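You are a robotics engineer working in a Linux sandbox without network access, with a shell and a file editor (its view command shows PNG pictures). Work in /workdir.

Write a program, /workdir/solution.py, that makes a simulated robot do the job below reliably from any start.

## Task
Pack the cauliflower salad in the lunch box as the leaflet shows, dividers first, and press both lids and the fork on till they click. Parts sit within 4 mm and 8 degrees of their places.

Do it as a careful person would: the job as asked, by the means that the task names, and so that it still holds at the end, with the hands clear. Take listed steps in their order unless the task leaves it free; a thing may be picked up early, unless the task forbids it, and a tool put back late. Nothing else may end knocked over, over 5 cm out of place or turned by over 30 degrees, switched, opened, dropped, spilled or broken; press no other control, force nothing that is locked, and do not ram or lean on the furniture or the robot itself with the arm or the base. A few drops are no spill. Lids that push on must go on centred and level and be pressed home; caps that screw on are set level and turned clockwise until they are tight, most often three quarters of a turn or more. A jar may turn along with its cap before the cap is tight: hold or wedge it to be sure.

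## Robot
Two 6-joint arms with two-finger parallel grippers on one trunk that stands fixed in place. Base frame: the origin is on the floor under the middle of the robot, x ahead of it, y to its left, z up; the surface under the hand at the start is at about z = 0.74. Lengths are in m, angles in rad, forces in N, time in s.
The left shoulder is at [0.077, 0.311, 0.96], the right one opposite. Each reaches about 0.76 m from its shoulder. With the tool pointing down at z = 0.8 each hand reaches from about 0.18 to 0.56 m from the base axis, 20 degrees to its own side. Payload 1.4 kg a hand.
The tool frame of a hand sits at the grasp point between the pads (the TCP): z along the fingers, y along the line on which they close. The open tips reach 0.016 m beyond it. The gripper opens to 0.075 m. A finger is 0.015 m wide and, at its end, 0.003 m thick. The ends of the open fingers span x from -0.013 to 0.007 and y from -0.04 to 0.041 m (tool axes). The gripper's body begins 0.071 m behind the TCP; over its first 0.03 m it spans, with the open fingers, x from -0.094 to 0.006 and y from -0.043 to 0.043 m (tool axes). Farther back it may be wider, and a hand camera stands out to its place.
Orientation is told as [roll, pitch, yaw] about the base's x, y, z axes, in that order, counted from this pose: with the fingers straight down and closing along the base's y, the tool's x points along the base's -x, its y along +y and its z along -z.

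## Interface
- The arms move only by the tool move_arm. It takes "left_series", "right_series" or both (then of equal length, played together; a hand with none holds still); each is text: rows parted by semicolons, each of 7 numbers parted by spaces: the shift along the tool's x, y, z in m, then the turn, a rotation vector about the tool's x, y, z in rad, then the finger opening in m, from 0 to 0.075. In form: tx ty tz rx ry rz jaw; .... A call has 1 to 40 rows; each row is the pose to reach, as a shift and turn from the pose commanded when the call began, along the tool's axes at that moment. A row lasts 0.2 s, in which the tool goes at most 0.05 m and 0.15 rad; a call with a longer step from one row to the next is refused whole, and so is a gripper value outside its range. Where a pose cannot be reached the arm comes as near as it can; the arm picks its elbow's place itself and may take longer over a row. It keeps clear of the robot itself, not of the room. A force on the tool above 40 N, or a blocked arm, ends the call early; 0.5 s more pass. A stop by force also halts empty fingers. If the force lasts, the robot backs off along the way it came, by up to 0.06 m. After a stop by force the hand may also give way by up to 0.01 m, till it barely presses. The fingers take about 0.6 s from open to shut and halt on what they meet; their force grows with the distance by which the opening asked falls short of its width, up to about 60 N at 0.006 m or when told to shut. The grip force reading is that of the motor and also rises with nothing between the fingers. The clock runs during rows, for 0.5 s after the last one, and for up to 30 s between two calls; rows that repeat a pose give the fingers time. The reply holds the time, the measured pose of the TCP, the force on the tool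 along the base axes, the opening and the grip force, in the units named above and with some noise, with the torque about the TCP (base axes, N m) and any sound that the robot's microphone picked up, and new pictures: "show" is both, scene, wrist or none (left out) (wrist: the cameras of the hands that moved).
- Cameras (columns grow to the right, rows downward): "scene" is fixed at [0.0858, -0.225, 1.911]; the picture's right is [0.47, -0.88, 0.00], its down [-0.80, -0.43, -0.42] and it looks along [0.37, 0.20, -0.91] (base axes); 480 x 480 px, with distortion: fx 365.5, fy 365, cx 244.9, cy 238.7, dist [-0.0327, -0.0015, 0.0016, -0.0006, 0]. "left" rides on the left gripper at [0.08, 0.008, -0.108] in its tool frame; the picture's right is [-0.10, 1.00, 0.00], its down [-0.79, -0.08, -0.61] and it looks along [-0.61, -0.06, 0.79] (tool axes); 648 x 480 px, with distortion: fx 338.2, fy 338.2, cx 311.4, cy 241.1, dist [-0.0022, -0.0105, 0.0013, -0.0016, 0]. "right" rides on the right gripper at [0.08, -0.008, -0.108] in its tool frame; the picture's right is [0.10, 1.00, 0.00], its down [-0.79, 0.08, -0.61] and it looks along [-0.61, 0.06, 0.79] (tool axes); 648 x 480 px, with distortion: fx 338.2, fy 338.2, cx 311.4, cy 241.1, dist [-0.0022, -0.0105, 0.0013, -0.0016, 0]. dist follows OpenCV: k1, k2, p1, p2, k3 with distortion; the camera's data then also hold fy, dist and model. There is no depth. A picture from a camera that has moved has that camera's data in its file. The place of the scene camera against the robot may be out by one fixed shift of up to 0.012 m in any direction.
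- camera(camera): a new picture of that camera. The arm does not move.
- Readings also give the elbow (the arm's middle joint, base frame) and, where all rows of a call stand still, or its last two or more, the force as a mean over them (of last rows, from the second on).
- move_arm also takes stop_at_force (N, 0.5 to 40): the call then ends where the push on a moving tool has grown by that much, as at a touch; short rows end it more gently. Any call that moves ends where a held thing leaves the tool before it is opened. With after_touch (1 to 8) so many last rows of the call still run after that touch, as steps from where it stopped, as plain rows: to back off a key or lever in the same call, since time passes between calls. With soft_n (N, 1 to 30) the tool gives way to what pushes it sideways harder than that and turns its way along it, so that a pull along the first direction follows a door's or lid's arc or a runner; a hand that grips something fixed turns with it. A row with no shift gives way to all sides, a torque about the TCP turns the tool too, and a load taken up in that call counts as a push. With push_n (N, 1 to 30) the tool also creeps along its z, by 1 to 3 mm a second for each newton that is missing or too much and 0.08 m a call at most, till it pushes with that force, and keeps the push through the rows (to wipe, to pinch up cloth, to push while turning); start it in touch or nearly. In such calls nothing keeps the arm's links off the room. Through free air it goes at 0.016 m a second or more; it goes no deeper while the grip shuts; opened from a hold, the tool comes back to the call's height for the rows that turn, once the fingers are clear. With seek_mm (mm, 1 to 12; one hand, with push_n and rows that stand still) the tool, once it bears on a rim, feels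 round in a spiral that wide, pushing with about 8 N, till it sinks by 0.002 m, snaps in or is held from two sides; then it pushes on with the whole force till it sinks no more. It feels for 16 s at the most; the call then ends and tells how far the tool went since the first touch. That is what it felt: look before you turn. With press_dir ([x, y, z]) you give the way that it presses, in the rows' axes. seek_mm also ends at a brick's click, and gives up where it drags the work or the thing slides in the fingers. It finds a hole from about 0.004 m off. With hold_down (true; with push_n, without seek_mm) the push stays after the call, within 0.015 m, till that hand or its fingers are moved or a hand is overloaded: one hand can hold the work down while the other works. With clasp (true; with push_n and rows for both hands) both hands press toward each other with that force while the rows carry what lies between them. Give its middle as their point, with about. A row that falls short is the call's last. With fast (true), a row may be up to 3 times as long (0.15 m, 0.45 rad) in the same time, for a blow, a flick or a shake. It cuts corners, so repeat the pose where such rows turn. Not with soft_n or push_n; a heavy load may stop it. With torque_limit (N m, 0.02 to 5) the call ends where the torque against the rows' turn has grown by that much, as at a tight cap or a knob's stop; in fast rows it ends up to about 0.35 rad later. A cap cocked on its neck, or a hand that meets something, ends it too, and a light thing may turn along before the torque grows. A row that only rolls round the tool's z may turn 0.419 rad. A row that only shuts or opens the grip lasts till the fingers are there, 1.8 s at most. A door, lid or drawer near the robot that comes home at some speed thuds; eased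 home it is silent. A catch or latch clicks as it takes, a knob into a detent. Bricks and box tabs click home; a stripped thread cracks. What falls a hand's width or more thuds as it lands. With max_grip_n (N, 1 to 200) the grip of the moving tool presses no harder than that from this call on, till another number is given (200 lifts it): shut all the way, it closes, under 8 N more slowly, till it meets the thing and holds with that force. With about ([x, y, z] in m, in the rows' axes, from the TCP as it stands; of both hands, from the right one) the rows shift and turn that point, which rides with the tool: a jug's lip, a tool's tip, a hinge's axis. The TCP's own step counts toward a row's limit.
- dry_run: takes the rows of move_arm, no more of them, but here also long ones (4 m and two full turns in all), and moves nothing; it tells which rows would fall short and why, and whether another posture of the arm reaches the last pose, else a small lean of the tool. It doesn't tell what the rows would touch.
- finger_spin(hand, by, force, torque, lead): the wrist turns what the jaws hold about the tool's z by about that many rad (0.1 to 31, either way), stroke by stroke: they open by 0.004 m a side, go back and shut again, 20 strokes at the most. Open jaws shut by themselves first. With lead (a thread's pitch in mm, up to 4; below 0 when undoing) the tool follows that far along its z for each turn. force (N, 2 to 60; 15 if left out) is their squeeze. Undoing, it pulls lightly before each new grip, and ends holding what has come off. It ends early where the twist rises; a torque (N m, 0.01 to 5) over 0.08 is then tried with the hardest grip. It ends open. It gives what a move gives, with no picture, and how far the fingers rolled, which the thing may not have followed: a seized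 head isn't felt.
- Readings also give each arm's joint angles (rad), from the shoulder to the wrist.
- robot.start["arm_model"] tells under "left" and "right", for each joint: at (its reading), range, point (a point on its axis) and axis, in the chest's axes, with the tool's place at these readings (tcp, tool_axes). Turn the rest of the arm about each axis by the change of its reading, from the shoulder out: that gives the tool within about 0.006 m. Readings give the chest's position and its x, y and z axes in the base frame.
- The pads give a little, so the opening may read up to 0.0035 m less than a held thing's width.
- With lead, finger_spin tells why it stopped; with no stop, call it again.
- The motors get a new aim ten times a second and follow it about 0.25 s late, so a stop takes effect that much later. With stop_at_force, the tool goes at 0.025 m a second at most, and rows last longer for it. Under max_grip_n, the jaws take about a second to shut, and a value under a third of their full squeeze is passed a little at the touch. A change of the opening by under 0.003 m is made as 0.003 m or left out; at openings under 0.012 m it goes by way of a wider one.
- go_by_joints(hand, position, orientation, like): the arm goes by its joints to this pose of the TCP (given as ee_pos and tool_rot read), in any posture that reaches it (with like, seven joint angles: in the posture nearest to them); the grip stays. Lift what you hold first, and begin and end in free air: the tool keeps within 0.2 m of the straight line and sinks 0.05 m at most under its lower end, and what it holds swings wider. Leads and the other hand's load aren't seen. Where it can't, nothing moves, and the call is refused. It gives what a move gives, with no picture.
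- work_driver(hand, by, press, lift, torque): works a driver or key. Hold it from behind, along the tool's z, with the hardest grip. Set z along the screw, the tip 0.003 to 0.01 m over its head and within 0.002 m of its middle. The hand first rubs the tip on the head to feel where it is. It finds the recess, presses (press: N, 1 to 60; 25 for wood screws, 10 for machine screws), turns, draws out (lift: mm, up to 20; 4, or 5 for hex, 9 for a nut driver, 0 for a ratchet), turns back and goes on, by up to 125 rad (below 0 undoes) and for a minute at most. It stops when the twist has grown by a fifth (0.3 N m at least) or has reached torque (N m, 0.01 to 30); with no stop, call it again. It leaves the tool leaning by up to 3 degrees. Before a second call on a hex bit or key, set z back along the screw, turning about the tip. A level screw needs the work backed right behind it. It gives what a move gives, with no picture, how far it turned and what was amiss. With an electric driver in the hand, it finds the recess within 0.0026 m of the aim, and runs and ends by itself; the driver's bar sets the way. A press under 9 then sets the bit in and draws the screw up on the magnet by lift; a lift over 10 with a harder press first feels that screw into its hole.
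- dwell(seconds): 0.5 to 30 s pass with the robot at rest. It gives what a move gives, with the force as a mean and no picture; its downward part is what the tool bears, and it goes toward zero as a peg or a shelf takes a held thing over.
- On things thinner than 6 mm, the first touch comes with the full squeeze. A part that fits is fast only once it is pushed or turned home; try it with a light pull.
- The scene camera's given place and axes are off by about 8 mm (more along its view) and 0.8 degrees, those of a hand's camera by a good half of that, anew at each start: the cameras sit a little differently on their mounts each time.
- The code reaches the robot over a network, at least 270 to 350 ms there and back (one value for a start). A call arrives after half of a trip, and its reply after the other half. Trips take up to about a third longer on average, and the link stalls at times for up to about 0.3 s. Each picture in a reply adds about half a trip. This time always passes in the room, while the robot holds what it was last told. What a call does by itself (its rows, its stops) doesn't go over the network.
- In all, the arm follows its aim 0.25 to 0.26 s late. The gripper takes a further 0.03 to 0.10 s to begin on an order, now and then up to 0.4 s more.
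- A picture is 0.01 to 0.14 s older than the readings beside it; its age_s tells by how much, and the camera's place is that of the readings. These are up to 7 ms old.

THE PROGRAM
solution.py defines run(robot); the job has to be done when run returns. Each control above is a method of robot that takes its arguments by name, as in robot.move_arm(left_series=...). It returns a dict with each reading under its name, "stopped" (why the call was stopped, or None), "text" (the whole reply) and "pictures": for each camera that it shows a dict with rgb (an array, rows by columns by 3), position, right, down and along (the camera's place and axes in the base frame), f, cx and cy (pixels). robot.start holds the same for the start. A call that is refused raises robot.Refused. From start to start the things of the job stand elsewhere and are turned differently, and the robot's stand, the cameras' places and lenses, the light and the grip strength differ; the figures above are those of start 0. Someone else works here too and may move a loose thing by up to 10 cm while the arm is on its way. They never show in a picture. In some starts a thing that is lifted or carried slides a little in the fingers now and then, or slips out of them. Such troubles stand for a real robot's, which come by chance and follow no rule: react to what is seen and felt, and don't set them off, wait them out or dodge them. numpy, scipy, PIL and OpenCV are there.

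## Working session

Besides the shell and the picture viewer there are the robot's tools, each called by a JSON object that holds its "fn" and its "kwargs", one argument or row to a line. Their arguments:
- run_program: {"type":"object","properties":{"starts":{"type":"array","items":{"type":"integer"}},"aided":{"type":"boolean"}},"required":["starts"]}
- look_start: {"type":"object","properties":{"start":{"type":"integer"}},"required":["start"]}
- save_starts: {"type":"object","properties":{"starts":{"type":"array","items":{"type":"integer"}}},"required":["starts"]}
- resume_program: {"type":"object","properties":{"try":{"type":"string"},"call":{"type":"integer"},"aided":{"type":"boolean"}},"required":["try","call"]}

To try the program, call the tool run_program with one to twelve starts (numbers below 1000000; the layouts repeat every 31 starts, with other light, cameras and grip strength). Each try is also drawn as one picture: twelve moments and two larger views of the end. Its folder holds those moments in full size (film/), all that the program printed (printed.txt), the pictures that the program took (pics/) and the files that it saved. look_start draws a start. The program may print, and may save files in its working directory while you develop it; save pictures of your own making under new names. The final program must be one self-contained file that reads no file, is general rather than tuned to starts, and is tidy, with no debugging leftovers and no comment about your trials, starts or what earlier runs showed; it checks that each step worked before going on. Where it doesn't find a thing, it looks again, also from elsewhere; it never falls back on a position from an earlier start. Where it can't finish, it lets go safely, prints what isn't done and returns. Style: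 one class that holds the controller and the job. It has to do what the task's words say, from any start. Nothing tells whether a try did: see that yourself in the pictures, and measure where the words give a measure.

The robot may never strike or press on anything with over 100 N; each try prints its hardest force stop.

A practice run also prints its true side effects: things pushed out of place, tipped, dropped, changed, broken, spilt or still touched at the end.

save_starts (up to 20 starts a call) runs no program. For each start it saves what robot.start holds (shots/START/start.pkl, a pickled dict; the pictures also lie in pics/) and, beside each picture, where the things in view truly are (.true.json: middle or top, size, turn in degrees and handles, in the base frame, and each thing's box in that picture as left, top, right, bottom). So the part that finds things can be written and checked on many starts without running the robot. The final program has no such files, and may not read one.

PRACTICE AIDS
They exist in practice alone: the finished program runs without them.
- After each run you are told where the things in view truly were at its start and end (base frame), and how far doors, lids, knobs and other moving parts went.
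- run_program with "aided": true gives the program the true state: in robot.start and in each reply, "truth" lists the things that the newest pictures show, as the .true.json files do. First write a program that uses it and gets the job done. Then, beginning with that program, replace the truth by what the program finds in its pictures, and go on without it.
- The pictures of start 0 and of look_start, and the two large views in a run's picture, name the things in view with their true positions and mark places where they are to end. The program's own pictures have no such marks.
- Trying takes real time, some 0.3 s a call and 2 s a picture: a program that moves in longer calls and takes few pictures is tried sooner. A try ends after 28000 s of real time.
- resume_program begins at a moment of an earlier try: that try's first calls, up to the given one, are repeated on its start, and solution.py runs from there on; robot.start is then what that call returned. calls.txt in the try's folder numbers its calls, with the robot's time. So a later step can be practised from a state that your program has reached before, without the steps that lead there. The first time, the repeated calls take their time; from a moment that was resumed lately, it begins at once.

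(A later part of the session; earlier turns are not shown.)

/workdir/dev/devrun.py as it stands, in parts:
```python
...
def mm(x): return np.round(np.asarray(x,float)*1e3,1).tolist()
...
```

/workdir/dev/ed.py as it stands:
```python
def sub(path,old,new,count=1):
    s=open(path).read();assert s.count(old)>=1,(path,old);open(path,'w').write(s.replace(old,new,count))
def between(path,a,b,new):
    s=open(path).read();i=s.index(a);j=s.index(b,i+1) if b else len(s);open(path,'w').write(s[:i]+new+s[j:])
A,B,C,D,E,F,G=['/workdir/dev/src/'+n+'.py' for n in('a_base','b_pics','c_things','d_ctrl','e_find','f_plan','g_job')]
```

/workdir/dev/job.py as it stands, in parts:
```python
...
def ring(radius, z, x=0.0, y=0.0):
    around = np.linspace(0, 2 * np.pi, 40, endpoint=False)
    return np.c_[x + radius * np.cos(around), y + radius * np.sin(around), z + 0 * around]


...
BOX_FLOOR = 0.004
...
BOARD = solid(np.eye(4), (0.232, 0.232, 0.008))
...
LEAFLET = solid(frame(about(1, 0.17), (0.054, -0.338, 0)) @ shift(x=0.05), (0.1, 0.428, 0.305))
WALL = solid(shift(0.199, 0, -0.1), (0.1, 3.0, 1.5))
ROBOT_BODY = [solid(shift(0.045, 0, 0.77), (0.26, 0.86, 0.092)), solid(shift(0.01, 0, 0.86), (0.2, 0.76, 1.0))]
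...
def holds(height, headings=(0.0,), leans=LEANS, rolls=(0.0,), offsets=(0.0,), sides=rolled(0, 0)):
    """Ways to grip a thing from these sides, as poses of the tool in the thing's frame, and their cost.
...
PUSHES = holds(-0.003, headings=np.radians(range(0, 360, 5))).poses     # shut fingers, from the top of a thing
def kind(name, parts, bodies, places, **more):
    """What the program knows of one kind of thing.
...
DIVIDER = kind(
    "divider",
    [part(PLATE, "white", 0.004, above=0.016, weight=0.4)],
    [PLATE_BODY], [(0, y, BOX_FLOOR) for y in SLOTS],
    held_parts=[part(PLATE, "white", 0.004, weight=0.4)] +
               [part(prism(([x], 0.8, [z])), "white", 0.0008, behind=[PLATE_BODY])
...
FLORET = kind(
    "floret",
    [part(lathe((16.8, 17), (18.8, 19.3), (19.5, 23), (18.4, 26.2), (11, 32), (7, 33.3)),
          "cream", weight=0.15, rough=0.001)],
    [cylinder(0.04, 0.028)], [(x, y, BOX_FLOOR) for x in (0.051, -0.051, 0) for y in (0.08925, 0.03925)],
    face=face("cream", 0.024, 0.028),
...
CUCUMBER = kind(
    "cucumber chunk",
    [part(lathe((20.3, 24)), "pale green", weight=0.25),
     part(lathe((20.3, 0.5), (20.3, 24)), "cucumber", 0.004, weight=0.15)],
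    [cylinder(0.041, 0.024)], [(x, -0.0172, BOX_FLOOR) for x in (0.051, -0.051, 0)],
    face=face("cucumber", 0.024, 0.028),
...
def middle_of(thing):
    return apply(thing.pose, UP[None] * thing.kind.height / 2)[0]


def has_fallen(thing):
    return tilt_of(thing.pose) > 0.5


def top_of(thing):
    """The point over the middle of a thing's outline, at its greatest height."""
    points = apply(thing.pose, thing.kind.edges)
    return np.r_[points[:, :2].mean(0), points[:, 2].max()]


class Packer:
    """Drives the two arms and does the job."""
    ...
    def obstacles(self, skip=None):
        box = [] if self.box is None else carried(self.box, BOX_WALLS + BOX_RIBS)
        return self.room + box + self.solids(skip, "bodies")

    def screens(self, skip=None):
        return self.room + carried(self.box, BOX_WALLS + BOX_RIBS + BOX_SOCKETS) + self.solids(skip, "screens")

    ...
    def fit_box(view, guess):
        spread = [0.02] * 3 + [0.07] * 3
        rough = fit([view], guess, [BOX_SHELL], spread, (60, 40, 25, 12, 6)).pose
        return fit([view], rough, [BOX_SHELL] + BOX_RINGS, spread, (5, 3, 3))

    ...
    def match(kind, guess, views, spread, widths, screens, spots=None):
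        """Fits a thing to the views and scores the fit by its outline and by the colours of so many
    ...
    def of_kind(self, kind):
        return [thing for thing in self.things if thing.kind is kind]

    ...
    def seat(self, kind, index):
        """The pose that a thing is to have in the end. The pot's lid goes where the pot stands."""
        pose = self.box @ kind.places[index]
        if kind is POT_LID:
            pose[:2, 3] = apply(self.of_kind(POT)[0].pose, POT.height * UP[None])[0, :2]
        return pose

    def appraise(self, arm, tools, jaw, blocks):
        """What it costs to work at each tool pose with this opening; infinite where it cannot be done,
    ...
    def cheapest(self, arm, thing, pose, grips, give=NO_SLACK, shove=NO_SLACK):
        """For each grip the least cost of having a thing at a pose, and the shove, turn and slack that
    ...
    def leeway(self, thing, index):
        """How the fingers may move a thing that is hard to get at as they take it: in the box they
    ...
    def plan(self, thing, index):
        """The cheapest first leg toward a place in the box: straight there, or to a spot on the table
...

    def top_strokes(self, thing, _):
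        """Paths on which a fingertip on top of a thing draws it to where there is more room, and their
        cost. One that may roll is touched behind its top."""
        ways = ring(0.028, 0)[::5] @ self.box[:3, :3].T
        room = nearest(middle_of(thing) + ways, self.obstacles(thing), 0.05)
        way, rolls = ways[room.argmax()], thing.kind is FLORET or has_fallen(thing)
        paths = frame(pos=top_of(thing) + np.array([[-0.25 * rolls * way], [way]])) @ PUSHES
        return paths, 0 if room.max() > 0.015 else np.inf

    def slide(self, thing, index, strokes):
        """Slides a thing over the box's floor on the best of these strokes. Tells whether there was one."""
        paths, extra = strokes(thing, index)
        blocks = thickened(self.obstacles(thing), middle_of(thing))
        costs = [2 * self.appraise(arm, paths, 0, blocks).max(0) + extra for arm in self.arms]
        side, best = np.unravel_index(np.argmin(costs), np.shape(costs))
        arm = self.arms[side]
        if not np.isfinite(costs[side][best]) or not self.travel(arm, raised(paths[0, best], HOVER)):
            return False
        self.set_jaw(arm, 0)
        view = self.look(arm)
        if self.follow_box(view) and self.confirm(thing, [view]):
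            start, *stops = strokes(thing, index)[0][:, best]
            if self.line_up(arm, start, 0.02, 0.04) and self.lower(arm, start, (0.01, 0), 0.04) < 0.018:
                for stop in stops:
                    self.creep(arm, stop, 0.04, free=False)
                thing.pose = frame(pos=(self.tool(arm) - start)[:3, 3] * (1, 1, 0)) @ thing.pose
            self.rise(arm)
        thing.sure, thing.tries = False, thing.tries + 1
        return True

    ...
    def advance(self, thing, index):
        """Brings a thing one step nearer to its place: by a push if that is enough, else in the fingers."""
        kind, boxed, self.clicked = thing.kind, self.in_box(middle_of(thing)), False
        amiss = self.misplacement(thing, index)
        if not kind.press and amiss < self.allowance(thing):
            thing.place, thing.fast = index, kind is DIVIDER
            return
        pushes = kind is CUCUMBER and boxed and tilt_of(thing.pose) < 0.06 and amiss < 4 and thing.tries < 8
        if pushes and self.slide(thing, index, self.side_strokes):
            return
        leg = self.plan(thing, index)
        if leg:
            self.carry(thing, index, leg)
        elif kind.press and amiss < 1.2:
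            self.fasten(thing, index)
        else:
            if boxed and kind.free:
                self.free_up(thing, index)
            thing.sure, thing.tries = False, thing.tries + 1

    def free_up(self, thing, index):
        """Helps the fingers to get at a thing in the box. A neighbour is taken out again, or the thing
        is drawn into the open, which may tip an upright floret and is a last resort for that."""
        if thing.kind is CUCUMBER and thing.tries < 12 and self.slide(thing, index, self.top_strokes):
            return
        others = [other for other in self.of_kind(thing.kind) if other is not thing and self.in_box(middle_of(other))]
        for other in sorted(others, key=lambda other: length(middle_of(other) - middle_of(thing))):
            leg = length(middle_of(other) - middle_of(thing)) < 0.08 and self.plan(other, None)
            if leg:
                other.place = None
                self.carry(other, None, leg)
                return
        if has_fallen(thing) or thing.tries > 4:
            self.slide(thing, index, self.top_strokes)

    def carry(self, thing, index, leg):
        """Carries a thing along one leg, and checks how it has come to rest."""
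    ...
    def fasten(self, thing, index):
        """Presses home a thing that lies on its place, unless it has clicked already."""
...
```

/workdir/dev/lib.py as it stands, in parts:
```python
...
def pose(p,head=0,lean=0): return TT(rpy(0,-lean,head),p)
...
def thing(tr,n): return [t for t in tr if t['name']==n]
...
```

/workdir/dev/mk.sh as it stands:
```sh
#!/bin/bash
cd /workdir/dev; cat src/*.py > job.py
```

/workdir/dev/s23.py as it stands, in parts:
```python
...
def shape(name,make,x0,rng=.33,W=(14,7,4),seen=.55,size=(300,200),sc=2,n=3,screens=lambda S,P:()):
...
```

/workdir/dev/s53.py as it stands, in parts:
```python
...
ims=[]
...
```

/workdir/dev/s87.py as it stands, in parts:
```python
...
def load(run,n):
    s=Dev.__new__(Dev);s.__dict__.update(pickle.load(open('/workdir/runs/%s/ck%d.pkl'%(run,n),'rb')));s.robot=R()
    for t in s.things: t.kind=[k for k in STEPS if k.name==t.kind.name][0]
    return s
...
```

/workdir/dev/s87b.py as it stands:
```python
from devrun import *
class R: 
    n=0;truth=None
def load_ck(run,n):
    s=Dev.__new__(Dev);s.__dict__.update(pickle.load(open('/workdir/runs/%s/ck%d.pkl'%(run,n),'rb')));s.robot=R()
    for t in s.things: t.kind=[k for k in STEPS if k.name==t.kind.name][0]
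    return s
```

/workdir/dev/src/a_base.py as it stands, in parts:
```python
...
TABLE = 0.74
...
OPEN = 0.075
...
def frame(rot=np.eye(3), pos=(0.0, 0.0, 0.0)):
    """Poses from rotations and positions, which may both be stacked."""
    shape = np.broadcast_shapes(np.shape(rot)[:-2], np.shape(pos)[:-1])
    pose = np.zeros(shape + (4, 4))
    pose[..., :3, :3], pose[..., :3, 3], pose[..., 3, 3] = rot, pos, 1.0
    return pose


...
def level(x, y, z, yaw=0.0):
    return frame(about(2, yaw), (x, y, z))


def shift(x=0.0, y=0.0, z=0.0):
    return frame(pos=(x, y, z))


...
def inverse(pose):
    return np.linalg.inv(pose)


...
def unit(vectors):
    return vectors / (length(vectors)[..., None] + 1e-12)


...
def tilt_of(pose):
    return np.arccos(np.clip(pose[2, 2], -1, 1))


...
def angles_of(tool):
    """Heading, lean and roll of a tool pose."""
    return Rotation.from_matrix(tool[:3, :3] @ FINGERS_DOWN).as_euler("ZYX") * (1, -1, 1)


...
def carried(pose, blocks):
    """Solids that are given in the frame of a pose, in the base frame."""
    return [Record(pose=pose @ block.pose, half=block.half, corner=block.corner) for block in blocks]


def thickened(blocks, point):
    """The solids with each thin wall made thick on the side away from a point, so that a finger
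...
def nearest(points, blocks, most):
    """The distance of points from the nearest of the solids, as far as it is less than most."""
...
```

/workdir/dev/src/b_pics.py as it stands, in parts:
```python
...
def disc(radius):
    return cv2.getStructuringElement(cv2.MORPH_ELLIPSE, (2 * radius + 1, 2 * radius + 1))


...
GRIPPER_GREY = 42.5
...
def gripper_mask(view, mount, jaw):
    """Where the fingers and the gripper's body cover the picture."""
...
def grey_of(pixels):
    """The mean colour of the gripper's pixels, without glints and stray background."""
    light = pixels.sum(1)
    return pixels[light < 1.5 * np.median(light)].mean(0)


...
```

View /workdir/runs/045_start109/film.png

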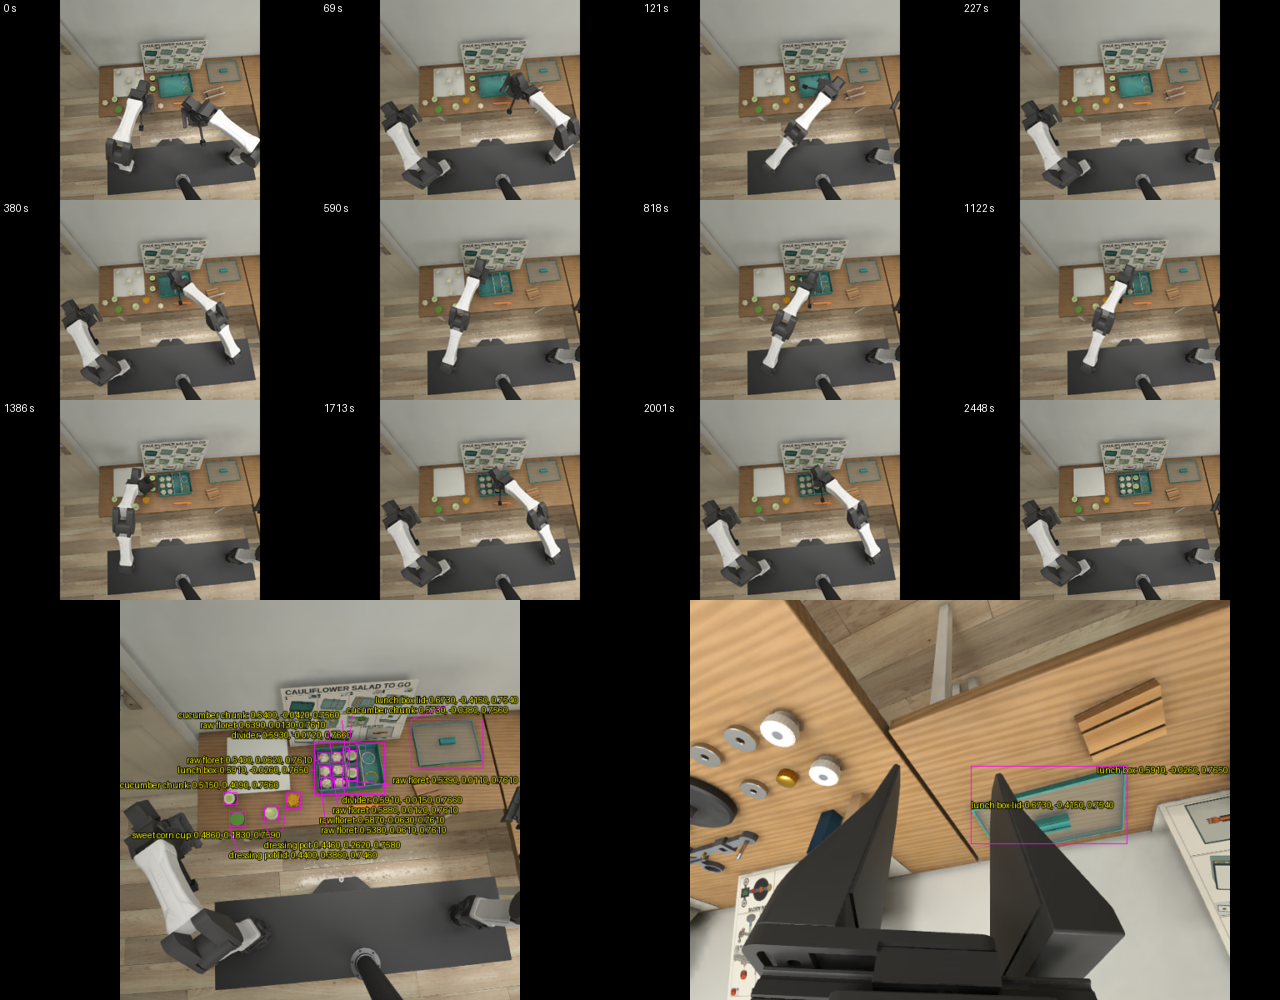

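```bash
cd /workdir; ls runs/045_start109/pics/*.png | wc -l; ls runs/045_start109/pics/*.png | xargs -n1 basename | tail -200 | sed 's/.png//; s/_left/L/; s/_right/R/' | tr '\n' ' '; echo; grep -c camera runs/045_start109/calls.txt; grep -v "move_arm\|camera" runs/045_start109/calls.txt | head -20; cat runs/045_start109/pics/$(ls runs/045_start109/pics | grep json | tail -1)
```

```text
227
070L 072L 074L 077L 079L 081L 084L 087R 090R 092R 094R 098L 1000R 1003R 100L 1013R 1015R 1017R 1020R 1036R 1038R 103L 1040R 1043R 1055R 1057R 1059R 105L 1062R 1072R 1074R 1076R 1078R 107L 1095R 1097R 1099R 1101R 1117R 1119R 111R 1121R 1123R 113R 115R 117R 120R 137R 142R 147R 151R 160R 165R 170R 181R 186R 198R 201R 214R 221R 223R 225R 235R 238L 241L 243L 245L 261L 267L 272L 277L 279L 281L 284L 286L 300L 306L 313L 316L 328L 337L 339L 347L 349L 362L 368L 377L 379L 394L 402L 406L 408L 424L 433L 436L 448L 454L 456L 466L 469L 483L 491L 497L 499L 501L 503L 505L 518L 524L 532L 534L 537L 539L 541L 555L 561L 570L 572L 574L 576L 578L 593L 600L 605L 610L 612L 614L 616L 618L 633L 641L 650L 652L 654L 656L 658L 660L 662L 665L 667L 669L 671L 684L 693L 697R 708R 716R 721R 726R 735R 739L 755L 762L 769L 772R 775R 777R 780R 791R 793R 795R 798R 812R 814R 816R 819R 834R 836R 838R 841R 853R 855R 857R 860R 872R 874R 876R 879R 890R 892R 895R 898R 913R 915R 917R 920R 933R 935R 937R 941R 955R 957R 959R 962R 973R 975R 977R 979R 996R 998R 
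224
{"position": [0.4276, -0.0903, 0.9182], "right": [-0.3672, 0.9276, -0.0679], "down": [0.424, 0.2319, 0.8755], "along": [0.828, 0.2926, -0.4784], "f": 338.2, "cx": 311.4, "cy": 241.1, "fy": 338.2, "dist": [-0.0022, -0.0105, 0.0013, -0.0016, 0], "model": "radial", "age_s": 0.025}
```

```bash
cd /workdir/dev; cat > pics.py <<'EOF'
import sys,glob,cv2,numpy as np
run=sys.argv[1];ims=[]
for n in sys.argv[2:]:
    f=glob.glob('/workdir/runs/%s/pics/%03d_*.png'%(run,int(n)))[0];im=cv2.resize(cv2.imread(f)[::-1,::-1],None,fx=.6,fy=.6,interpolation=cv2.INTER_AREA)
    cv2.putText(im,f.split('/')[-1][:-4],(4,16),0,.5,(0,255,255),1);ims.append(im)
ims+=[ims[0]*0]*(-len(ims)%4)
cv2.imwrite('/workdir/dev/a.png',np.vstack([np.hstack(ims[r:r+4]) for r in range(0,len(ims),4)]))
EOF
python pics.py 045_start109 735 739 755 762 769 772 775 780 791 798 1119 1123; sed -n '735,800p' ../runs/045_start109/calls.txt | awk '{printf "%s:%s ", $1, substr($4,1,1)}'
```

```text
735:m 736:c 737:m 738:c 739:m 740:m 741:c 742:m 743:m 744:m 745:m 746:m 747:m 748:m 749:m 750:m 751:m 752:m 753:m 754:c 755:m 756:c 757:m 758:c 759:m 760:m 761:c 762:m 763:m 764:m 765:m 766:m 767:m 768:m 769:m 770:m 771:m 772:m 773:m 774:m 775:m 776:c 777:m 778:c 779:m 780:c 781:m 782:m 783:c 784:m 785:m 786:m 787:m 788:m 789:m 790:m 791:m 792:m 793:m 794:c 795:m 796:c 797:m 798:c 799:m 800:m 
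```

View /workdir/dev/a.png

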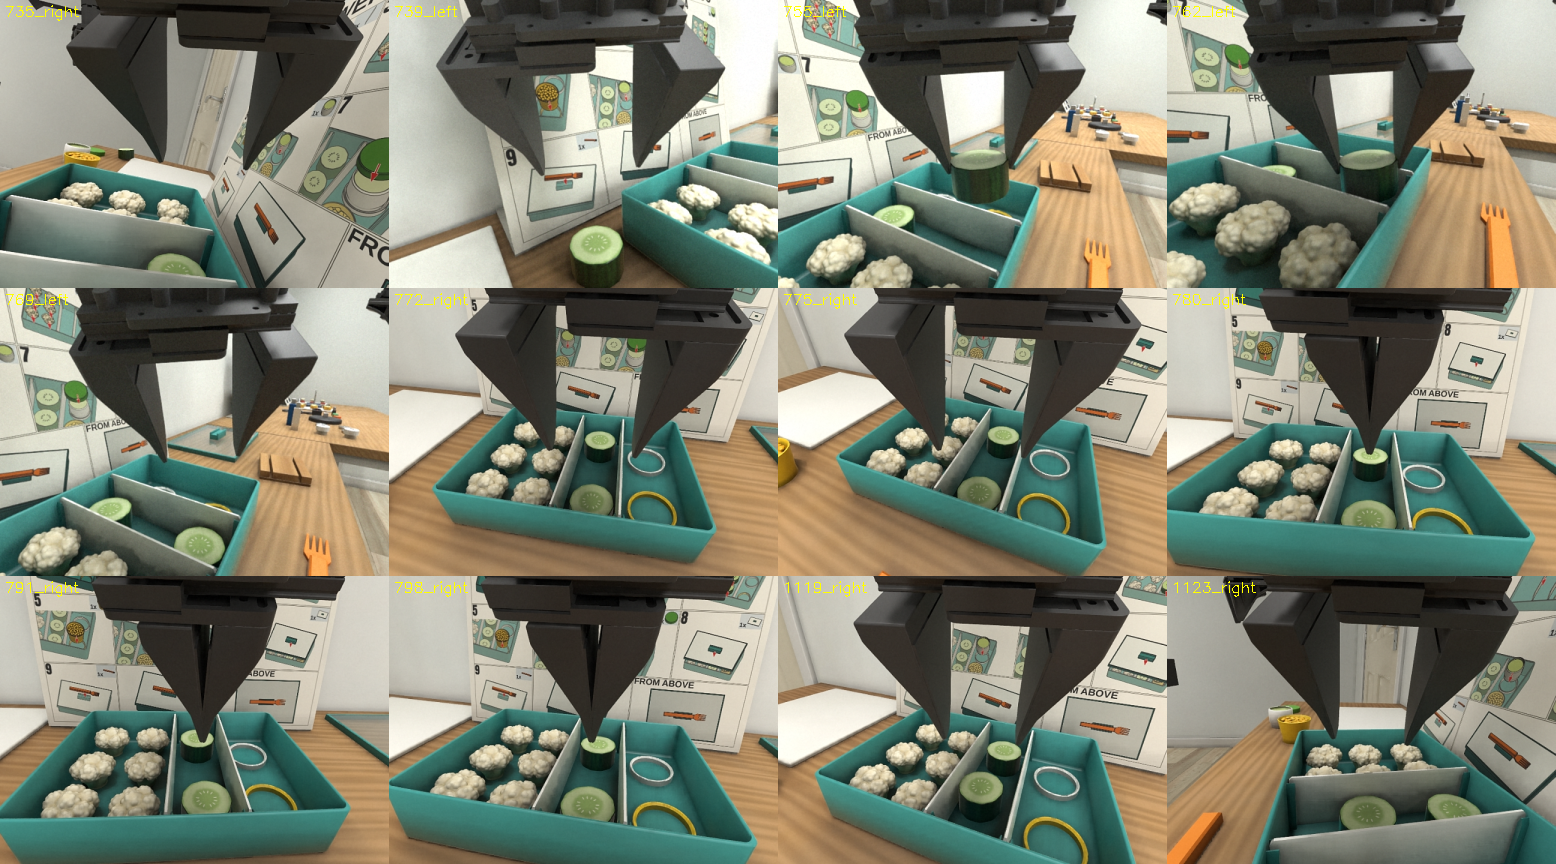

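```bash
cd /workdir/dev; cat > plain.py <<'EOF'
"""Views from a run of the clean program (pictures and their json only), lined up on the box."""
from s87b import *
import json
def plain_view(s,run,n,jaw=OPEN):
    f=glob.glob('/workdir/runs/%s/pics/%03d_*.png'%(run,n))[0];j=json.load(open(f[:-3]+'json'));arm=s.left if 'left' in f else s.right
    ax=Rotation.from_matrix(np.c_[j['right'],j['down'],j['along']]).as_matrix()
    v=Record(arm=arm,pose=frame(ax,j['position']),colours={},image=cv2.imread(f)[...,::-1].astype(np.float32),centre=np.array([j['cx'],j['cy']]),focal=np.array([j['f'],j['fy']]),dist=np.array(j['dist']))
    g=gripper_mask(v,arm.mount,jaw);v.gripper=np.float32(cv2.dilate(g,disc(12)))
    gain=GRIPPER_GREY/grey_of(v.image[cv2.erode(g,disc(20))>0]);v.ceiling=255*gain.min();v.image=np.float32(np.minimum(v.image*gain,v.ceiling));return v
EOF
cat > s124.py <<'EOF'
from plain import *
s=load_ck('039_start16',sorted(int(f.split('ck')[-1][:-4]) for f in glob.glob('/workdir/runs/039_start16/ck*.pkl'))[5]);s.things=s.of_kind(DIVIDER)
s.box=level(.591,-.026,TABLE,np.radians(1))
for i,t in enumerate(s.things): t.pose=s.box@DIVIDER.places[t.place]
ns=sorted(int(f.split('/')[-1].split('_')[0]) for f in glob.glob('/workdir/runs/045_start109/pics/*right.png'))
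for n in [n for n in ns if n>770]:
    v=plain_view(s,'045_start109',n);f=s.fit_box(v,s.box)
    if f.share<.7: print(n,'-',end=' | ');continue
    v.pose=s.box@inverse(f.pose)@v.pose
    best=max((s.match(CUCUMBER,s.box@level(x,-.0172,BOX_FLOOR),[v],[.01,.01,.001,.003,.003,.001],(16,10,7,6),s.screens()) for x in(-.051,-.035,-.02)),key=lambda f:f.score)
    print(n,np.round(mm((inverse(s.box)@best.pose)[:2,3]-(-.051,-.0172))).astype(int).tolist(),'%.1f'%best.score,end=' | ')
EOF
OMP_NUM_THREADS=1 timeout 550 python s124.py
```

```text
772 [0, -3] 0.9 | 775 [0, -3] 0.9 | 777 [1, -3] 0.9 | 780 [0, -3] 1.0 | 791 [5, -3] 0.9 | 793 [4, -2] 0.9 | 795 - | 798 [4, -3] 0.9 | 812 [11, -1] 0.9 | 814 [11, 0] 0.9 | 816 [12, 0] 0.9 | 819 [11, -1] 0.9 | 834 [13, 0] 0.9 | 836 [13, 0] 0.9 | 838 [13, 0] 0.9 | 841 [13, 0] 0.9 | 853 [17, 1] 0.9 | 855 [17, 1] 0.9 | 857 [17, 1] 0.9 | 860 [17, 1] 0.9 | 872 [20, 2] 0.9 | 874 [20, 2] 0.8 | 876 [20, 2] 0.9 | 879 [20, 2] 0.9 | 890 [22, 2] 0.8 | 892 [22, 2] 0.9 | 895 [22, 2] 0.9 | 898 [22, 2] 0.9 | 913 [26, 3] 0.8 | 915 [26, 3] 0.9 | 917 [26, 2] 0.5 | 920 [26, 2] 0.9 | 933 [30, 4] 0.9 | 935 [30, 3] 0.9 | 937 [30, 3] 0.6 | 941 [30, 3] 0.8 | 955 [28, 5] 1.0 | 957 [28, 5] 0.9 | 959 - | 962 [29, 4] 0.9 | 973 [26, 5] 1.0 | 975 [26, 5] 0.9 | 977 - | 979 [26, 7] 0.9 | 996 [26, 6] 0.9 | 998 [26, 6] 0.9 | 1000 [26, 6] 0.9 | 1003 [26, 5] 0.9 | 1013 [27, 5] 0.9 | 1015 [27, 5] 0.9 | 1017 [27, 5] 0.4 | 1020 [27, 5] 0.9 | 1036 [29, 5] 0.9 | 1038 [29, 5] 0.9 | 1040 [29, 5] 0.5 | 1043 [30, 5] 0.9 | 1055 [34, 6] 0.9 | 1057 [34, 6] 0.8 | 1059 [34, 6] 0.8 | 1062 [34, 5] 0.6 | 1072 [32, 6] 0.9 | 1074 [32, 6] 0.9 | 1076 - | 1078 [32, 7] 0.9 | 1095 [32, 6] 0.9 | 1097 [32, 6] 0.9 | 1099 [32, 6] 0.9 | 1101 [32, 7] 0.9 | 1117 [32, 6] 0.8 | 1119 [32, 6] 0.9 | 1121 [32, 6]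 0.9 | 1123 [32, 7] 0.9 | 
```

```bash
cd /workdir/dev; cat > s125.py <<'EOF'
from s120 import *
def state(bx=.591,by=-.026,yaw=1):
    s=load_ck('039_start16',sorted(int(f.split('ck')[-1][:-4]) for f in glob.glob('/workdir/runs/039_start16/ck*.pkl'))[5]);s.things=s.of_kind(DIVIDER);s.shunned=[]
    s.box=level(bx,by,TABLE,np.radians(yaw));s.board=shift(bx-.591,by+.026)@s.board;s.room=ROBOT_BODY+carried(s.board,[BOARD,LEAFLET,WALL])
    for t in s.things: t.pose=s.box@DIVIDER.places[t.place]
    new=lambda k,i:Record(kind=k,pose=s.box@k.places[i],sure=True,place=i,fast=False,doubted=False,tries=0)
    s.things+=[new(FLORET,i) for i in range(6)]+[new(CUCUMBER,i) for i in range(3)];return s
def stroke(s,t,i,strokes):
    paths,extra=strokes(t,i);blocks=thickened(s.obstacles(t),middle_of(t))
    costs=[2*s.appraise(a,paths,0,blocks).max(0)+extra for a in s.arms];side,best=np.unravel_index(np.argmin(costs),np.shape(costs))
    return '%s %.1f %s'%('LR'[side],costs[side][best],np.round(dg(angles_of(paths[0,best]))).astype(int).tolist()) if np.isfinite(costs[side][best]) else '-'
def leg(s,t,i):
    l=Packer.plan(s,t,i)
    return '-' if l is None else '%s %.1f %s %s'%(l.arm.side[0],l.cost,np.round(dg(angles_of(t.pose@l.turn@l.hold))).astype(int).tolist(),'' if l.spot is None else 'relay')
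if __name__=='__main__':
  s=state();s.things.pop();t=s.things[-1]
  for d in ((0,-3),(0,3),(3,0),(-3,0),(4,-3),(11,-1),(13,0),(17,1),(22,2),(26,5),(32,6)):
    t.pose=s.box@CUCUMBER.places[1]@shift(d[0]/1e3,d[1]/1e3);print(d,'side',stroke(s,t,1,s.side_strokes),'| top',stroke(s,t,1,s.top_strokes),'| plan',leg(s,t,1))
EOF
OMP_NUM_THREADS=1 timeout 550 python s125.py
```

```text
(0, -3) side - | top R 3.0 [0, 30, 0] | plan -
(0, 3) side - | top R 3.0 [0, 30, 0] | plan -
(3, 0) side - | top R 1.0 [0, 30, 0] | plan -
(-3, 0) side - | top R 5.5 [65, 30, 0] | plan -
(4, -3) side - | top R 0.9 [5, 30, 0] | plan -
(11, -1) side - | top R 0.8 [15, 30, 0] | plan -
(13, 0) side - | top R 1.0 [20, 30, 0] | plan -
(17, 1) side - | top R 1.7 [20, 30, 0] | plan -
(22, 2) side - | top R 2.9 [0, 37, 0] | plan -
(26, 5) side - | top R 2.9 [5, 37, 0] | plan -
(32, 6) side - | top R 2.9 [5, 37, 0] | plan r 12.2 [76, 37, 0] 
```

```bash
cd /workdir/dev; cat > s126.py <<'EOF'
from s125 import *
import sys
def fast_leg(s,t,i):
    c=min((t.kind.holds.cost+s.cheapest(a,t,t.pose,t.kind.holds.poses,shove=s.leeway(t,i))[0]).min() for a in s.arms);return c
by=float(sys.argv[1])
for bx in (.40,.45,.50,.53,.55,.57,.59):
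    o='%.2f %.2f '%(bx,by)
    for i in range(3):
        s=state(bx,by,0);cs=s.of_kind(CUCUMBER);t=cs[i]
        if i<2: s.things=[x for x in s.things if x is not cs[2]]
        o+=' | '
        for d in ((0,-4),(0,4),(4,0),(-4,0)):
            t.pose=s.box@CUCUMBER.places[i]@shift(d[0]/1e3,d[1]/1e3);c=fast_leg(s,t,i)
            o+=('S' if stroke(s,t,i,s.side_strokes)!='-' else '.')+('%-3d'%c if np.isfinite(c) else '.  ')
    print(o,flush=True)
EOF
echo "far | near | middle; offsets -y +y +x -x"; (OMP_NUM_THREADS=1 python s126.py -0.03 > o1.txt; OMP_NUM_THREADS=1 python s126.py 0.07 >> o1.txt) & OMP_NUM_THREADS=1 python s126.py -0.13 > o2.txt; wait; cat o2.txt o1.txt
cd ../runs; for r in 03[4-9]_start*; do [ -f $r/printed.txt ] && python - $r <<'EOF'
import sys,re,pickle,glob
r=sys.argv[1];L=open(r+'/printed.txt').read().split('\n')
try: a=[i for i,l in enumerate(L) if l.endswith('DONE floret')][0];b=[i for i,l in enumerate(L) if l.endswith('DONE cucumber chunk')][0]
except: sys.exit()
o=[];prev=''
for l in L[a:b]:
    if 'let go' in l: prev='go'
    elif prev=='go' and 'confirm' in l and 'TRUE' in l: o.append(re.search(r'TRUE\[([^,]*,[^,]*)',l).group(1).replace(' ',''));prev=''
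    elif 'SLIDE' in l: o.append('noS' if 'NO' in l else l.split()[2][:3])
import numpy as np
sys.path.insert(0,'/workdir/dev');ck=sorted(glob.glob(r+'/ck*.pkl'))[0];print(r,pickle.load(open(ck,'rb'))['box'][:2,3].round(2),' '.join(o))
EOF
done
```

```text
far | near | middle; offsets -y +y +x -x
0.40 -0.13  | ..  ..  ..  S4   | ..  ..  S4  ..   | .0  .0  .2  .2  
0.45 -0.13  | ..  ..  ..  S4   | ..  ..  S4  ..   | .0  .0  .2  .2  
0.50 -0.13  | ..  ..  ..  S4   | ..  ..  S4  ..   | .0  .0  .2  .2  
0.53 -0.13  | ..  ..  ..  S.   | ..  ..  S4  ..   | .0  .0  .2  .2  
0.55 -0.13  | ..  ..  ..  S.   | ..  ..  S4  ..   | .1  .1  .3  .2  
0.57 -0.13  | ..  ..  ..  S.   | ..  ..  S4  ..   | ..  .2  ..  ..  
0.59 -0.13  | ..  ..  ..  ..   | ..  ..  S.  ..   | ..  ..  ..  ..  
0.40 -0.03  | ..  ..  ..  S4   | ..  ..  S4  ..   | .0  .0  .2  .2  
0.45 -0.03  | ..  ..  ..  S4   | ..  ..  S4  ..   | .0  .0  .2  .2  
0.50 -0.03  | ..  ..  ..  S.   | ..  ..  S4  ..   | .0  .0  .2  .2  
0.53 -0.03  | ..  ..  ..  S.   | ..  ..  S4  ..   | .3  .1  .3  .2  
0.55 -0.03  | ..  ..  ..  S.   | ..  ..  S4  ..   | ..  .3  ..  .5  
0.57 -0.03  | ..  ..  ..  ..   | ..  ..  S.  ..   | ..  ..  ..  ..  
0.59 -0.03  | ..  ..  ..  ..   | ..  ..  ..  ..   | ..  ..  ..  ..  
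0.40 0.07  | ..  ..  ..  S4   | ..  ..  S4  ..   | .0  .0  .2  .2  
0.45 0.07  | ..  ..  ..  S4   | ..  ..  S4  ..   | .0  .0  .2  .2  
0.50 0.07  | ..  ..  ..  S4   | ..  ..  S4  ..   | .0  .0  .2  .2  
0.53 0.07  | ..  ..  ..  S.   | ..  ..  S4  ..   | .1  .0  .2  .2  
0.55 0.07  | ..  ..  ..  S.   | ..  ..  S4  ..   | .2  .4  .3  .3  
0.57 0.07  | ..  ..  ..  S.   | ..  ..  S.  ..   | .4  ..  ..  ..  
0.59 0.07  | ..  ..  ..  ..   | ..  ..  ..  ..   | ..  ..  ..  ..  
034_start33 [0.5  0.03] -3.0,0.2 sid 0.9,-1.7 -1.0,0.2
034_start40 [ 0.45 -0.07] -2.4,1.0 sid sid -0.5,2.2 0.8,-1.8
034_start41 [ 0.49 -0.02] -1.7,-0.6 0.9,1.0 0.1,0.2
035_start42 [0.38 0.03] -2.0,1.0 1.0,-1.7 -0.0,1.2
035_start64 [0.5  0.02] -0.8,-1.3 1.1,-1.2 -0.8,-2.8
035_start67 [ 0.44 -0.11] -0.3,1.2 1.7,-0.0 0.7,0.2
035_start69 [0.56 0.07] 2.1,-0.6 1.1,-1.1 -0.8,-0.8
036_start64 [0.5  0.02] 
037_start64 [0.5  0.02] 
038_start100 [0.56 0.07] -0.9,-1.6 2.1,0.9 1.2,-1.8
038_start62 [ 0.5  -0.16] -3.1,-2.6 sid 1.4,-0.4 -0.4,-0.9
038_start63 [0.49 0.04] -0.6,-0.2 -0.0,0.7 1.2,0.2
038_start65 [ 0.44 -0.11] -0.9,-0.7 1.6,-0.2 1.0,-0.8
038_start66 [ 0.42 -0.05] -2.1,-1.2 0.9,2.5 -1.1,1.2
038_start68 [ 0.5  -0.03] -1.1,-0.1 0.9,0.4 1.0,-0.8
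039_start12 [0.5  0.07] -1.2,-0.4 0.7,0.0 -0.3,1.2
039_start13 [ 0.4  -0.03] -2.5,-1.1 1.5,-0.6 -1.4,2.2
039_start15 [ 0.5  -0.13] 0.0,0.2 1.1,-0.1 -1.9,0.2
039_start16 [ 0.58 -0.03] -1.9,0.4 -1.4,-1.3 -0.1,0.2
039_start17 [ 0.5  -0.03] -0.2,1.5 1.8,-1.3 -1.2,0.2
```

```bash
cd /workdir/runs; for f in $(grep -l "top_strokes\|DRAW\|DRAG" */printed.txt); do python - $f <<'EOF'
import sys,re
L=open(sys.argv[1]).read().split('\n')
for i,l in enumerate(L):
    if 'top_strokes' in l or 'DRAW' in l or 'DRAG' in l:
        nxt=[x for x in L[i+1:i+12] if 'TRUE' in x and ('studied' in x)][:1];c=[x for x in L[i+1:i+3] if 'confirm' in x];d=[x for x in L[i+1:i+5] if 'down' in x][:1]
        if c and 'cucum' in c[0]: print(sys.argv[1][:12],l.split()[0],re.search(r'TRUE.*',c[0]).group(0) if 'TRUE' in c[0] else '',d[0].split('down')[1] if d else '','->',re.search(r'TRUE.*',nxt[0]).group(0) if nxt else '')
EOF
done; grep -h "SLIDE side" -A4 0[3]*/printed.txt | grep "SLIDE\|studied" | sed 's/studied \[[^]]*\]/  ->/' | cut -c1-110 | tail -24
```

```text
031_start38/ 262 TRUE[-6.1, -1.4, -0.0] t0  [-1.0, 0.4, 11.7] [0.3, 0.5, 0.1] att [-80.0, 22.0, -0.0] F [-3.0, 1.0, 9.0] -> TRUE[11.9, -3.5, -0.0] t0
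032_start38/ 432 TRUE[-5.1, -1.4, -0.0] t0  [1.8, -0.6, 11.9] [-0.0, -0.4, 0.4] att [-75.0, 22.0, 0.0] F [-6.0, 2.0, 7.0] -> TRUE[16.8, -3.5, -0.0] t0
033_start41/ 888 TRUE[3.3, 0.6, -0.0] t0  [4.0, 1.2, 11.5] [1.6, -0.1, 0.4] att [0.0, 30.0, 0.0] F [-2.0, -0.0, 8.0] -> TRUE[1.0, 2.1, -0.0] t0
389   NO SLIDE
410 SLIDE side_strokes est[-4.4, -1.5, 0.2] t0 TRUE[-5.1, -1.4, -0.0] t0
410   NO SLIDE
410 SLIDE top_strokes est[-4.4, -1.5, 0.2] t0 TRUE[-5.1, -1.4, -0.0] t0
410   NO SLIDE
432 SLIDE side_strokes est[-4.4, -1.5, 0.2] t0 TRUE[-5.2, -1.3, -0.0] t0
432   NO SLIDE
432 SLIDE top_strokes est[-4.4, -1.5, 0.2] t0 TRUE[-5.2, -1.3, -0.0] t0
506 SLIDE side_strokes est[-2.9, -0.8, 0.1] t0 TRUE[-3.3, -1.0, -0.0] t0
506   NO SLIDE
506 SLIDE top_strokes est[-2.9, -0.8, 0.1] t0 TRUE[-3.3, -1.0, -0.0] t0
506   NO SLIDE
778 SLIDE side_strokes est[4.6, 3.3, 0.2] t0 TRUE[4.7, 2.7, -0.0] t0
862 SLIDE side_strokes est[3.3, 0.5, 0.1] t0 TRUE[3.3, 0.4, -0.0] t0
862   NO SLIDE
862 SLIDE top_strokes est[3.3, 0.5, 0.1] t0 TRUE[3.3, 0.4, -0.0] t0
862   NO SLIDE
888 SLIDE side_strokes est[3.3, 0.5, 0.1] t0 TRUE[3.3, 0.6, -0.0] t0
888   NO SLIDE
888 SLIDE top_strokes est[3.3, 0.5, 0.1] t0 TRUE[3.3, 0.6, -0.0] t0
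535 SLIDE side_strokes est[-3.1, 0.3, 0.3] t0 TRUE[-3.0, 0.2, -0.0] t0
420 SLIDE side_strokes est[-3.2, 0.6, 0.0] t0 TRUE[-2.3, 1.1, -0.0] t0
439 SLIDE side_strokes est[-3.3, 0.7, -0.1] t0 TRUE[-2.3, 1.1, -0.0] t0
449 SLIDE side_strokes est[-2.7, -2.2, -0.0] t0 TRUE[-3.0, -2.5, -0.0] t0
```

```bash
cd /workdir/dev; cat > e_.py <<'EOF'
from ed import *
between(G,'        pushes = kind is CUCUMBER','        if leg:\n            self.carry(thing, index, leg)','''        leg = self.plan(thing, index)
        pushable = kind is CUCUMBER and boxed and tilt_of(thing.pose) < 0.06
        if pushable and (not leg or amiss < 4 and thing.tries < 8) and self.slide(thing, index, self.side_strokes):
            return
''')
sub(G,'''            self.fasten(thing, index)
        else:
            if boxed and kind.free:''','''            self.fasten(thing, index)
        elif kind.free and amiss < 0.9:     # within the tolerance, and there is no sure way to do better
            thing.place, thing.tries = index, max(thing.tries, 5)
        else:
            if boxed and kind.free:''')
between(F,'    def top_strokes(','    def slide(','''    def top_strokes(self, thing, index):
        """Paths on which a fingertip on top of a thing draws it into the open, or toward its place if it
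        could not be taken there either, and their cost. One that may roll is touched behind its top."""
        ways = ring(0.028, 0)[::5] @ self.box[:3, :3].T
        room = nearest(middle_of(thing) + ways, self.obstacles(thing), 0.05)
        way, rolls, pose = ways[room.argmax()], thing.kind is FLORET or has_fallen(thing), thing.pose
        thing.pose = frame(pos=0.7 * way) @ pose
        helps = room.max() > 0.015 and (rolls or self.plan(thing, index))
        thing.pose = pose
        if not helps:
            gap = (self.seat(thing.kind, index) - pose)[:3, 3] * (1, 1, 0)
            way = gap + 0.006 * unit(gap)       # the soft arm loses that much of a stroke
        paths = frame(pos=top_of(thing) + np.array([[-0.25 * rolls * way], [way]])) @ PUSHES
        return paths, np.inf if rolls and not helps else 2 * (1 - np.abs(PUSHES[:, :3, 1] @ unit(way)))

''')
sub(G,"thing.kind is CUCUMBER and thing.tries < 12 and self.slide(","thing.kind is CUCUMBER and thing.tries % 10 < 8 and self.slide(")
EOF
python e_.py; ./mk.sh; OMP_NUM_THREADS=1 timeout 550 python s125.py
cat > s127.py <<'EOF'
from s125 import *
import sys
def fast_leg(s,t,i): return min((t.kind.holds.cost+s.cheapest(a,t,t.pose,t.kind.holds.poses,shove=s.leeway(t,i))[0]).min() for a in s.arms)
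by=float(sys.argv[1])
for bx in (.40,.50,.55,.59):
    o='%.2f %.2f '%(bx,by)
    for i in range(6):
        s=state(bx,by,0);t=s.of_kind(FLORET)[i];s.things=[x for x in s.things if x.kind is not CUCUMBER];o+=' | '
        for d in ((0,-4),(0,4),(4,0),(-4,0)):
            t.pose=s.box@FLORET.places[i]@shift(d[0]/1e3,d[1]/1e3);c=fast_leg(s,t,i);o+='%-2d'%min(c,9) if np.isfinite(c) else '. '
    print(o,flush=True)
EOF
OMP_NUM_THREADS=1 python s127.py -0.1 > o1.txt & OMP_NUM_THREADS=1 python s127.py 0.05 > o2.txt; wait; cat o1.txt o2.txt
```

```text
0 NO PLAN cucumber chunk [ 0.56  -0.047  0.744] 0.0
(0, -3) side - | top R 1.3 [10, 22, 0] | plan -
0 NO PLAN cucumber chunk [ 0.56  -0.041  0.744] 0.0
(0, 3) side - | top R 1.0 [10, 22, 0] | plan -
0 NO PLAN cucumber chunk [ 0.563 -0.044  0.744] 0.0
(3, 0) side - | top R 4.0 [80, 30, 0] | plan -
0 NO PLAN cucumber chunk [ 0.557 -0.044  0.744] 0.0
(-3, 0) side - | top R 3.5 [55, 22, 0] | plan -
0 NO PLAN cucumber chunk [ 0.564 -0.047  0.744] 0.0
(4, -3) side - | top R 4.0 [0, 22, 0] | plan -
0 NO PLAN cucumber chunk [ 0.571 -0.045  0.744] 0.0
(11, -1) side - | top R 5.7 [75, 30, 0] | plan -
0 NO PLAN cucumber chunk [ 0.573 -0.044  0.744] 0.0
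(13, 0) side - | top R 5.1 [75, 30, 0] | plan -
0 NO PLAN cucumber chunk [ 0.577 -0.042  0.744] 0.0
(17, 1) side - | top R 6.3 [70, 30, 0] | plan -
0 NO PLAN cucumber chunk [ 0.582 -0.041  0.744] 0.0
(22, 2) side - | top R 7.0 [65, 30, 0] | plan -
0 NO PLAN cucumber chunk [ 0.586 -0.038  0.744] 0.0
(26, 5) side - | top R 7.0 [65, 30, 0] | plan -
0 NO PLAN cucumber chunk [ 0.592 -0.037  0.744] 0.0
(32, 6) side - | top - | plan r 12.2 [76, 37, 0] 
0.40 -0.10  | 2 2 3 2  | 2 2 3 2  | 2 2 2 3  | 2 2 2 3  | 0 0 1 1  | 0 0 1 1 
0.50 -0.10  | 3 3 4 3  | 2 2 4 2  | 3 3 2 3  | 2 2 2 3  | 0 0 1 1  | 0 0 1 1 
0.55 -0.10  | 5 4 6 5  | 4 4 5 5  | 3 5 3 3  | 5 3 2 3  | 0 2 2 3  | 0 1 2 2 
0.59 -0.10  | . . . .  | 9 7 . .  | 3 5 3 3  | 5 3 3 4  | 4 2 3 5  | 3 2 3 4 
0.40 0.05  | 2 2 3 2  | 2 2 3 2  | 2 2 2 3  | 2 2 2 3  | 0 0 1 1  | 0 0 1 1 
0.50 0.05  | 2 2 3 2  | 2 2 3 2  | 2 2 2 3  | 2 2 2 3  | 0 0 1 1  | 0 0 1 1 
0.55 0.05  | 3 2 4 3  | 3 3 3 3  | 3 3 2 3  | 3 3 2 3  | 0 0 1 1  | 0 0 1 1 
0.59 0.05  | 3 3 5 5  | 4 4 5 5  | 3 5 3 3  | 5 3 3 3  | 1 0 2 2  | 1 0 2 3 
```

```bash
cd /workdir; ls; ls runs | tail -20; cat dev/sol_job.py; cat dev/brief.sh; wc -l dev/src/*.py dev/devrun.py
```

```text
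dev
pics
runs
shots
solution.py
start0
037_start64
038_start100
038_start62
038_start63
038_start65
038_start66
038_start68
039_start12
039_start13
039_start14
039_start15
039_start16
039_start17
040_start15
041_start15
042_start14
043_start14
044_start65
045_start109
045_start95
import sys; sys.path.insert(0,'/workdir/dev')
from devrun import *
def run(robot): whole(robot)
#!/bin/bash
# compact view of a dev log
grep -v "grip sc\|confirm floret 3\|confirm cucumber 3" /workdir/runs/$1/printed.txt | grep -v "confirm.* e\[" | grep -v "down \[" | sed 's/cucumber chunk/cuc/; s/seen[0-9.]* d \[[^]]*\] //; s/ F \[.*//; s/ \+/ /g' | cut -c1-110
   308 dev/src/a_base.py
   308 dev/src/b_pics.py
   237 dev/src/c_things.py
   415 dev/src/d_ctrl.py
   219 dev/src/e_find.py
   359 dev/src/f_plan.py
   163 dev/src/g_job.py
   125 dev/devrun.py
  2134 total
```

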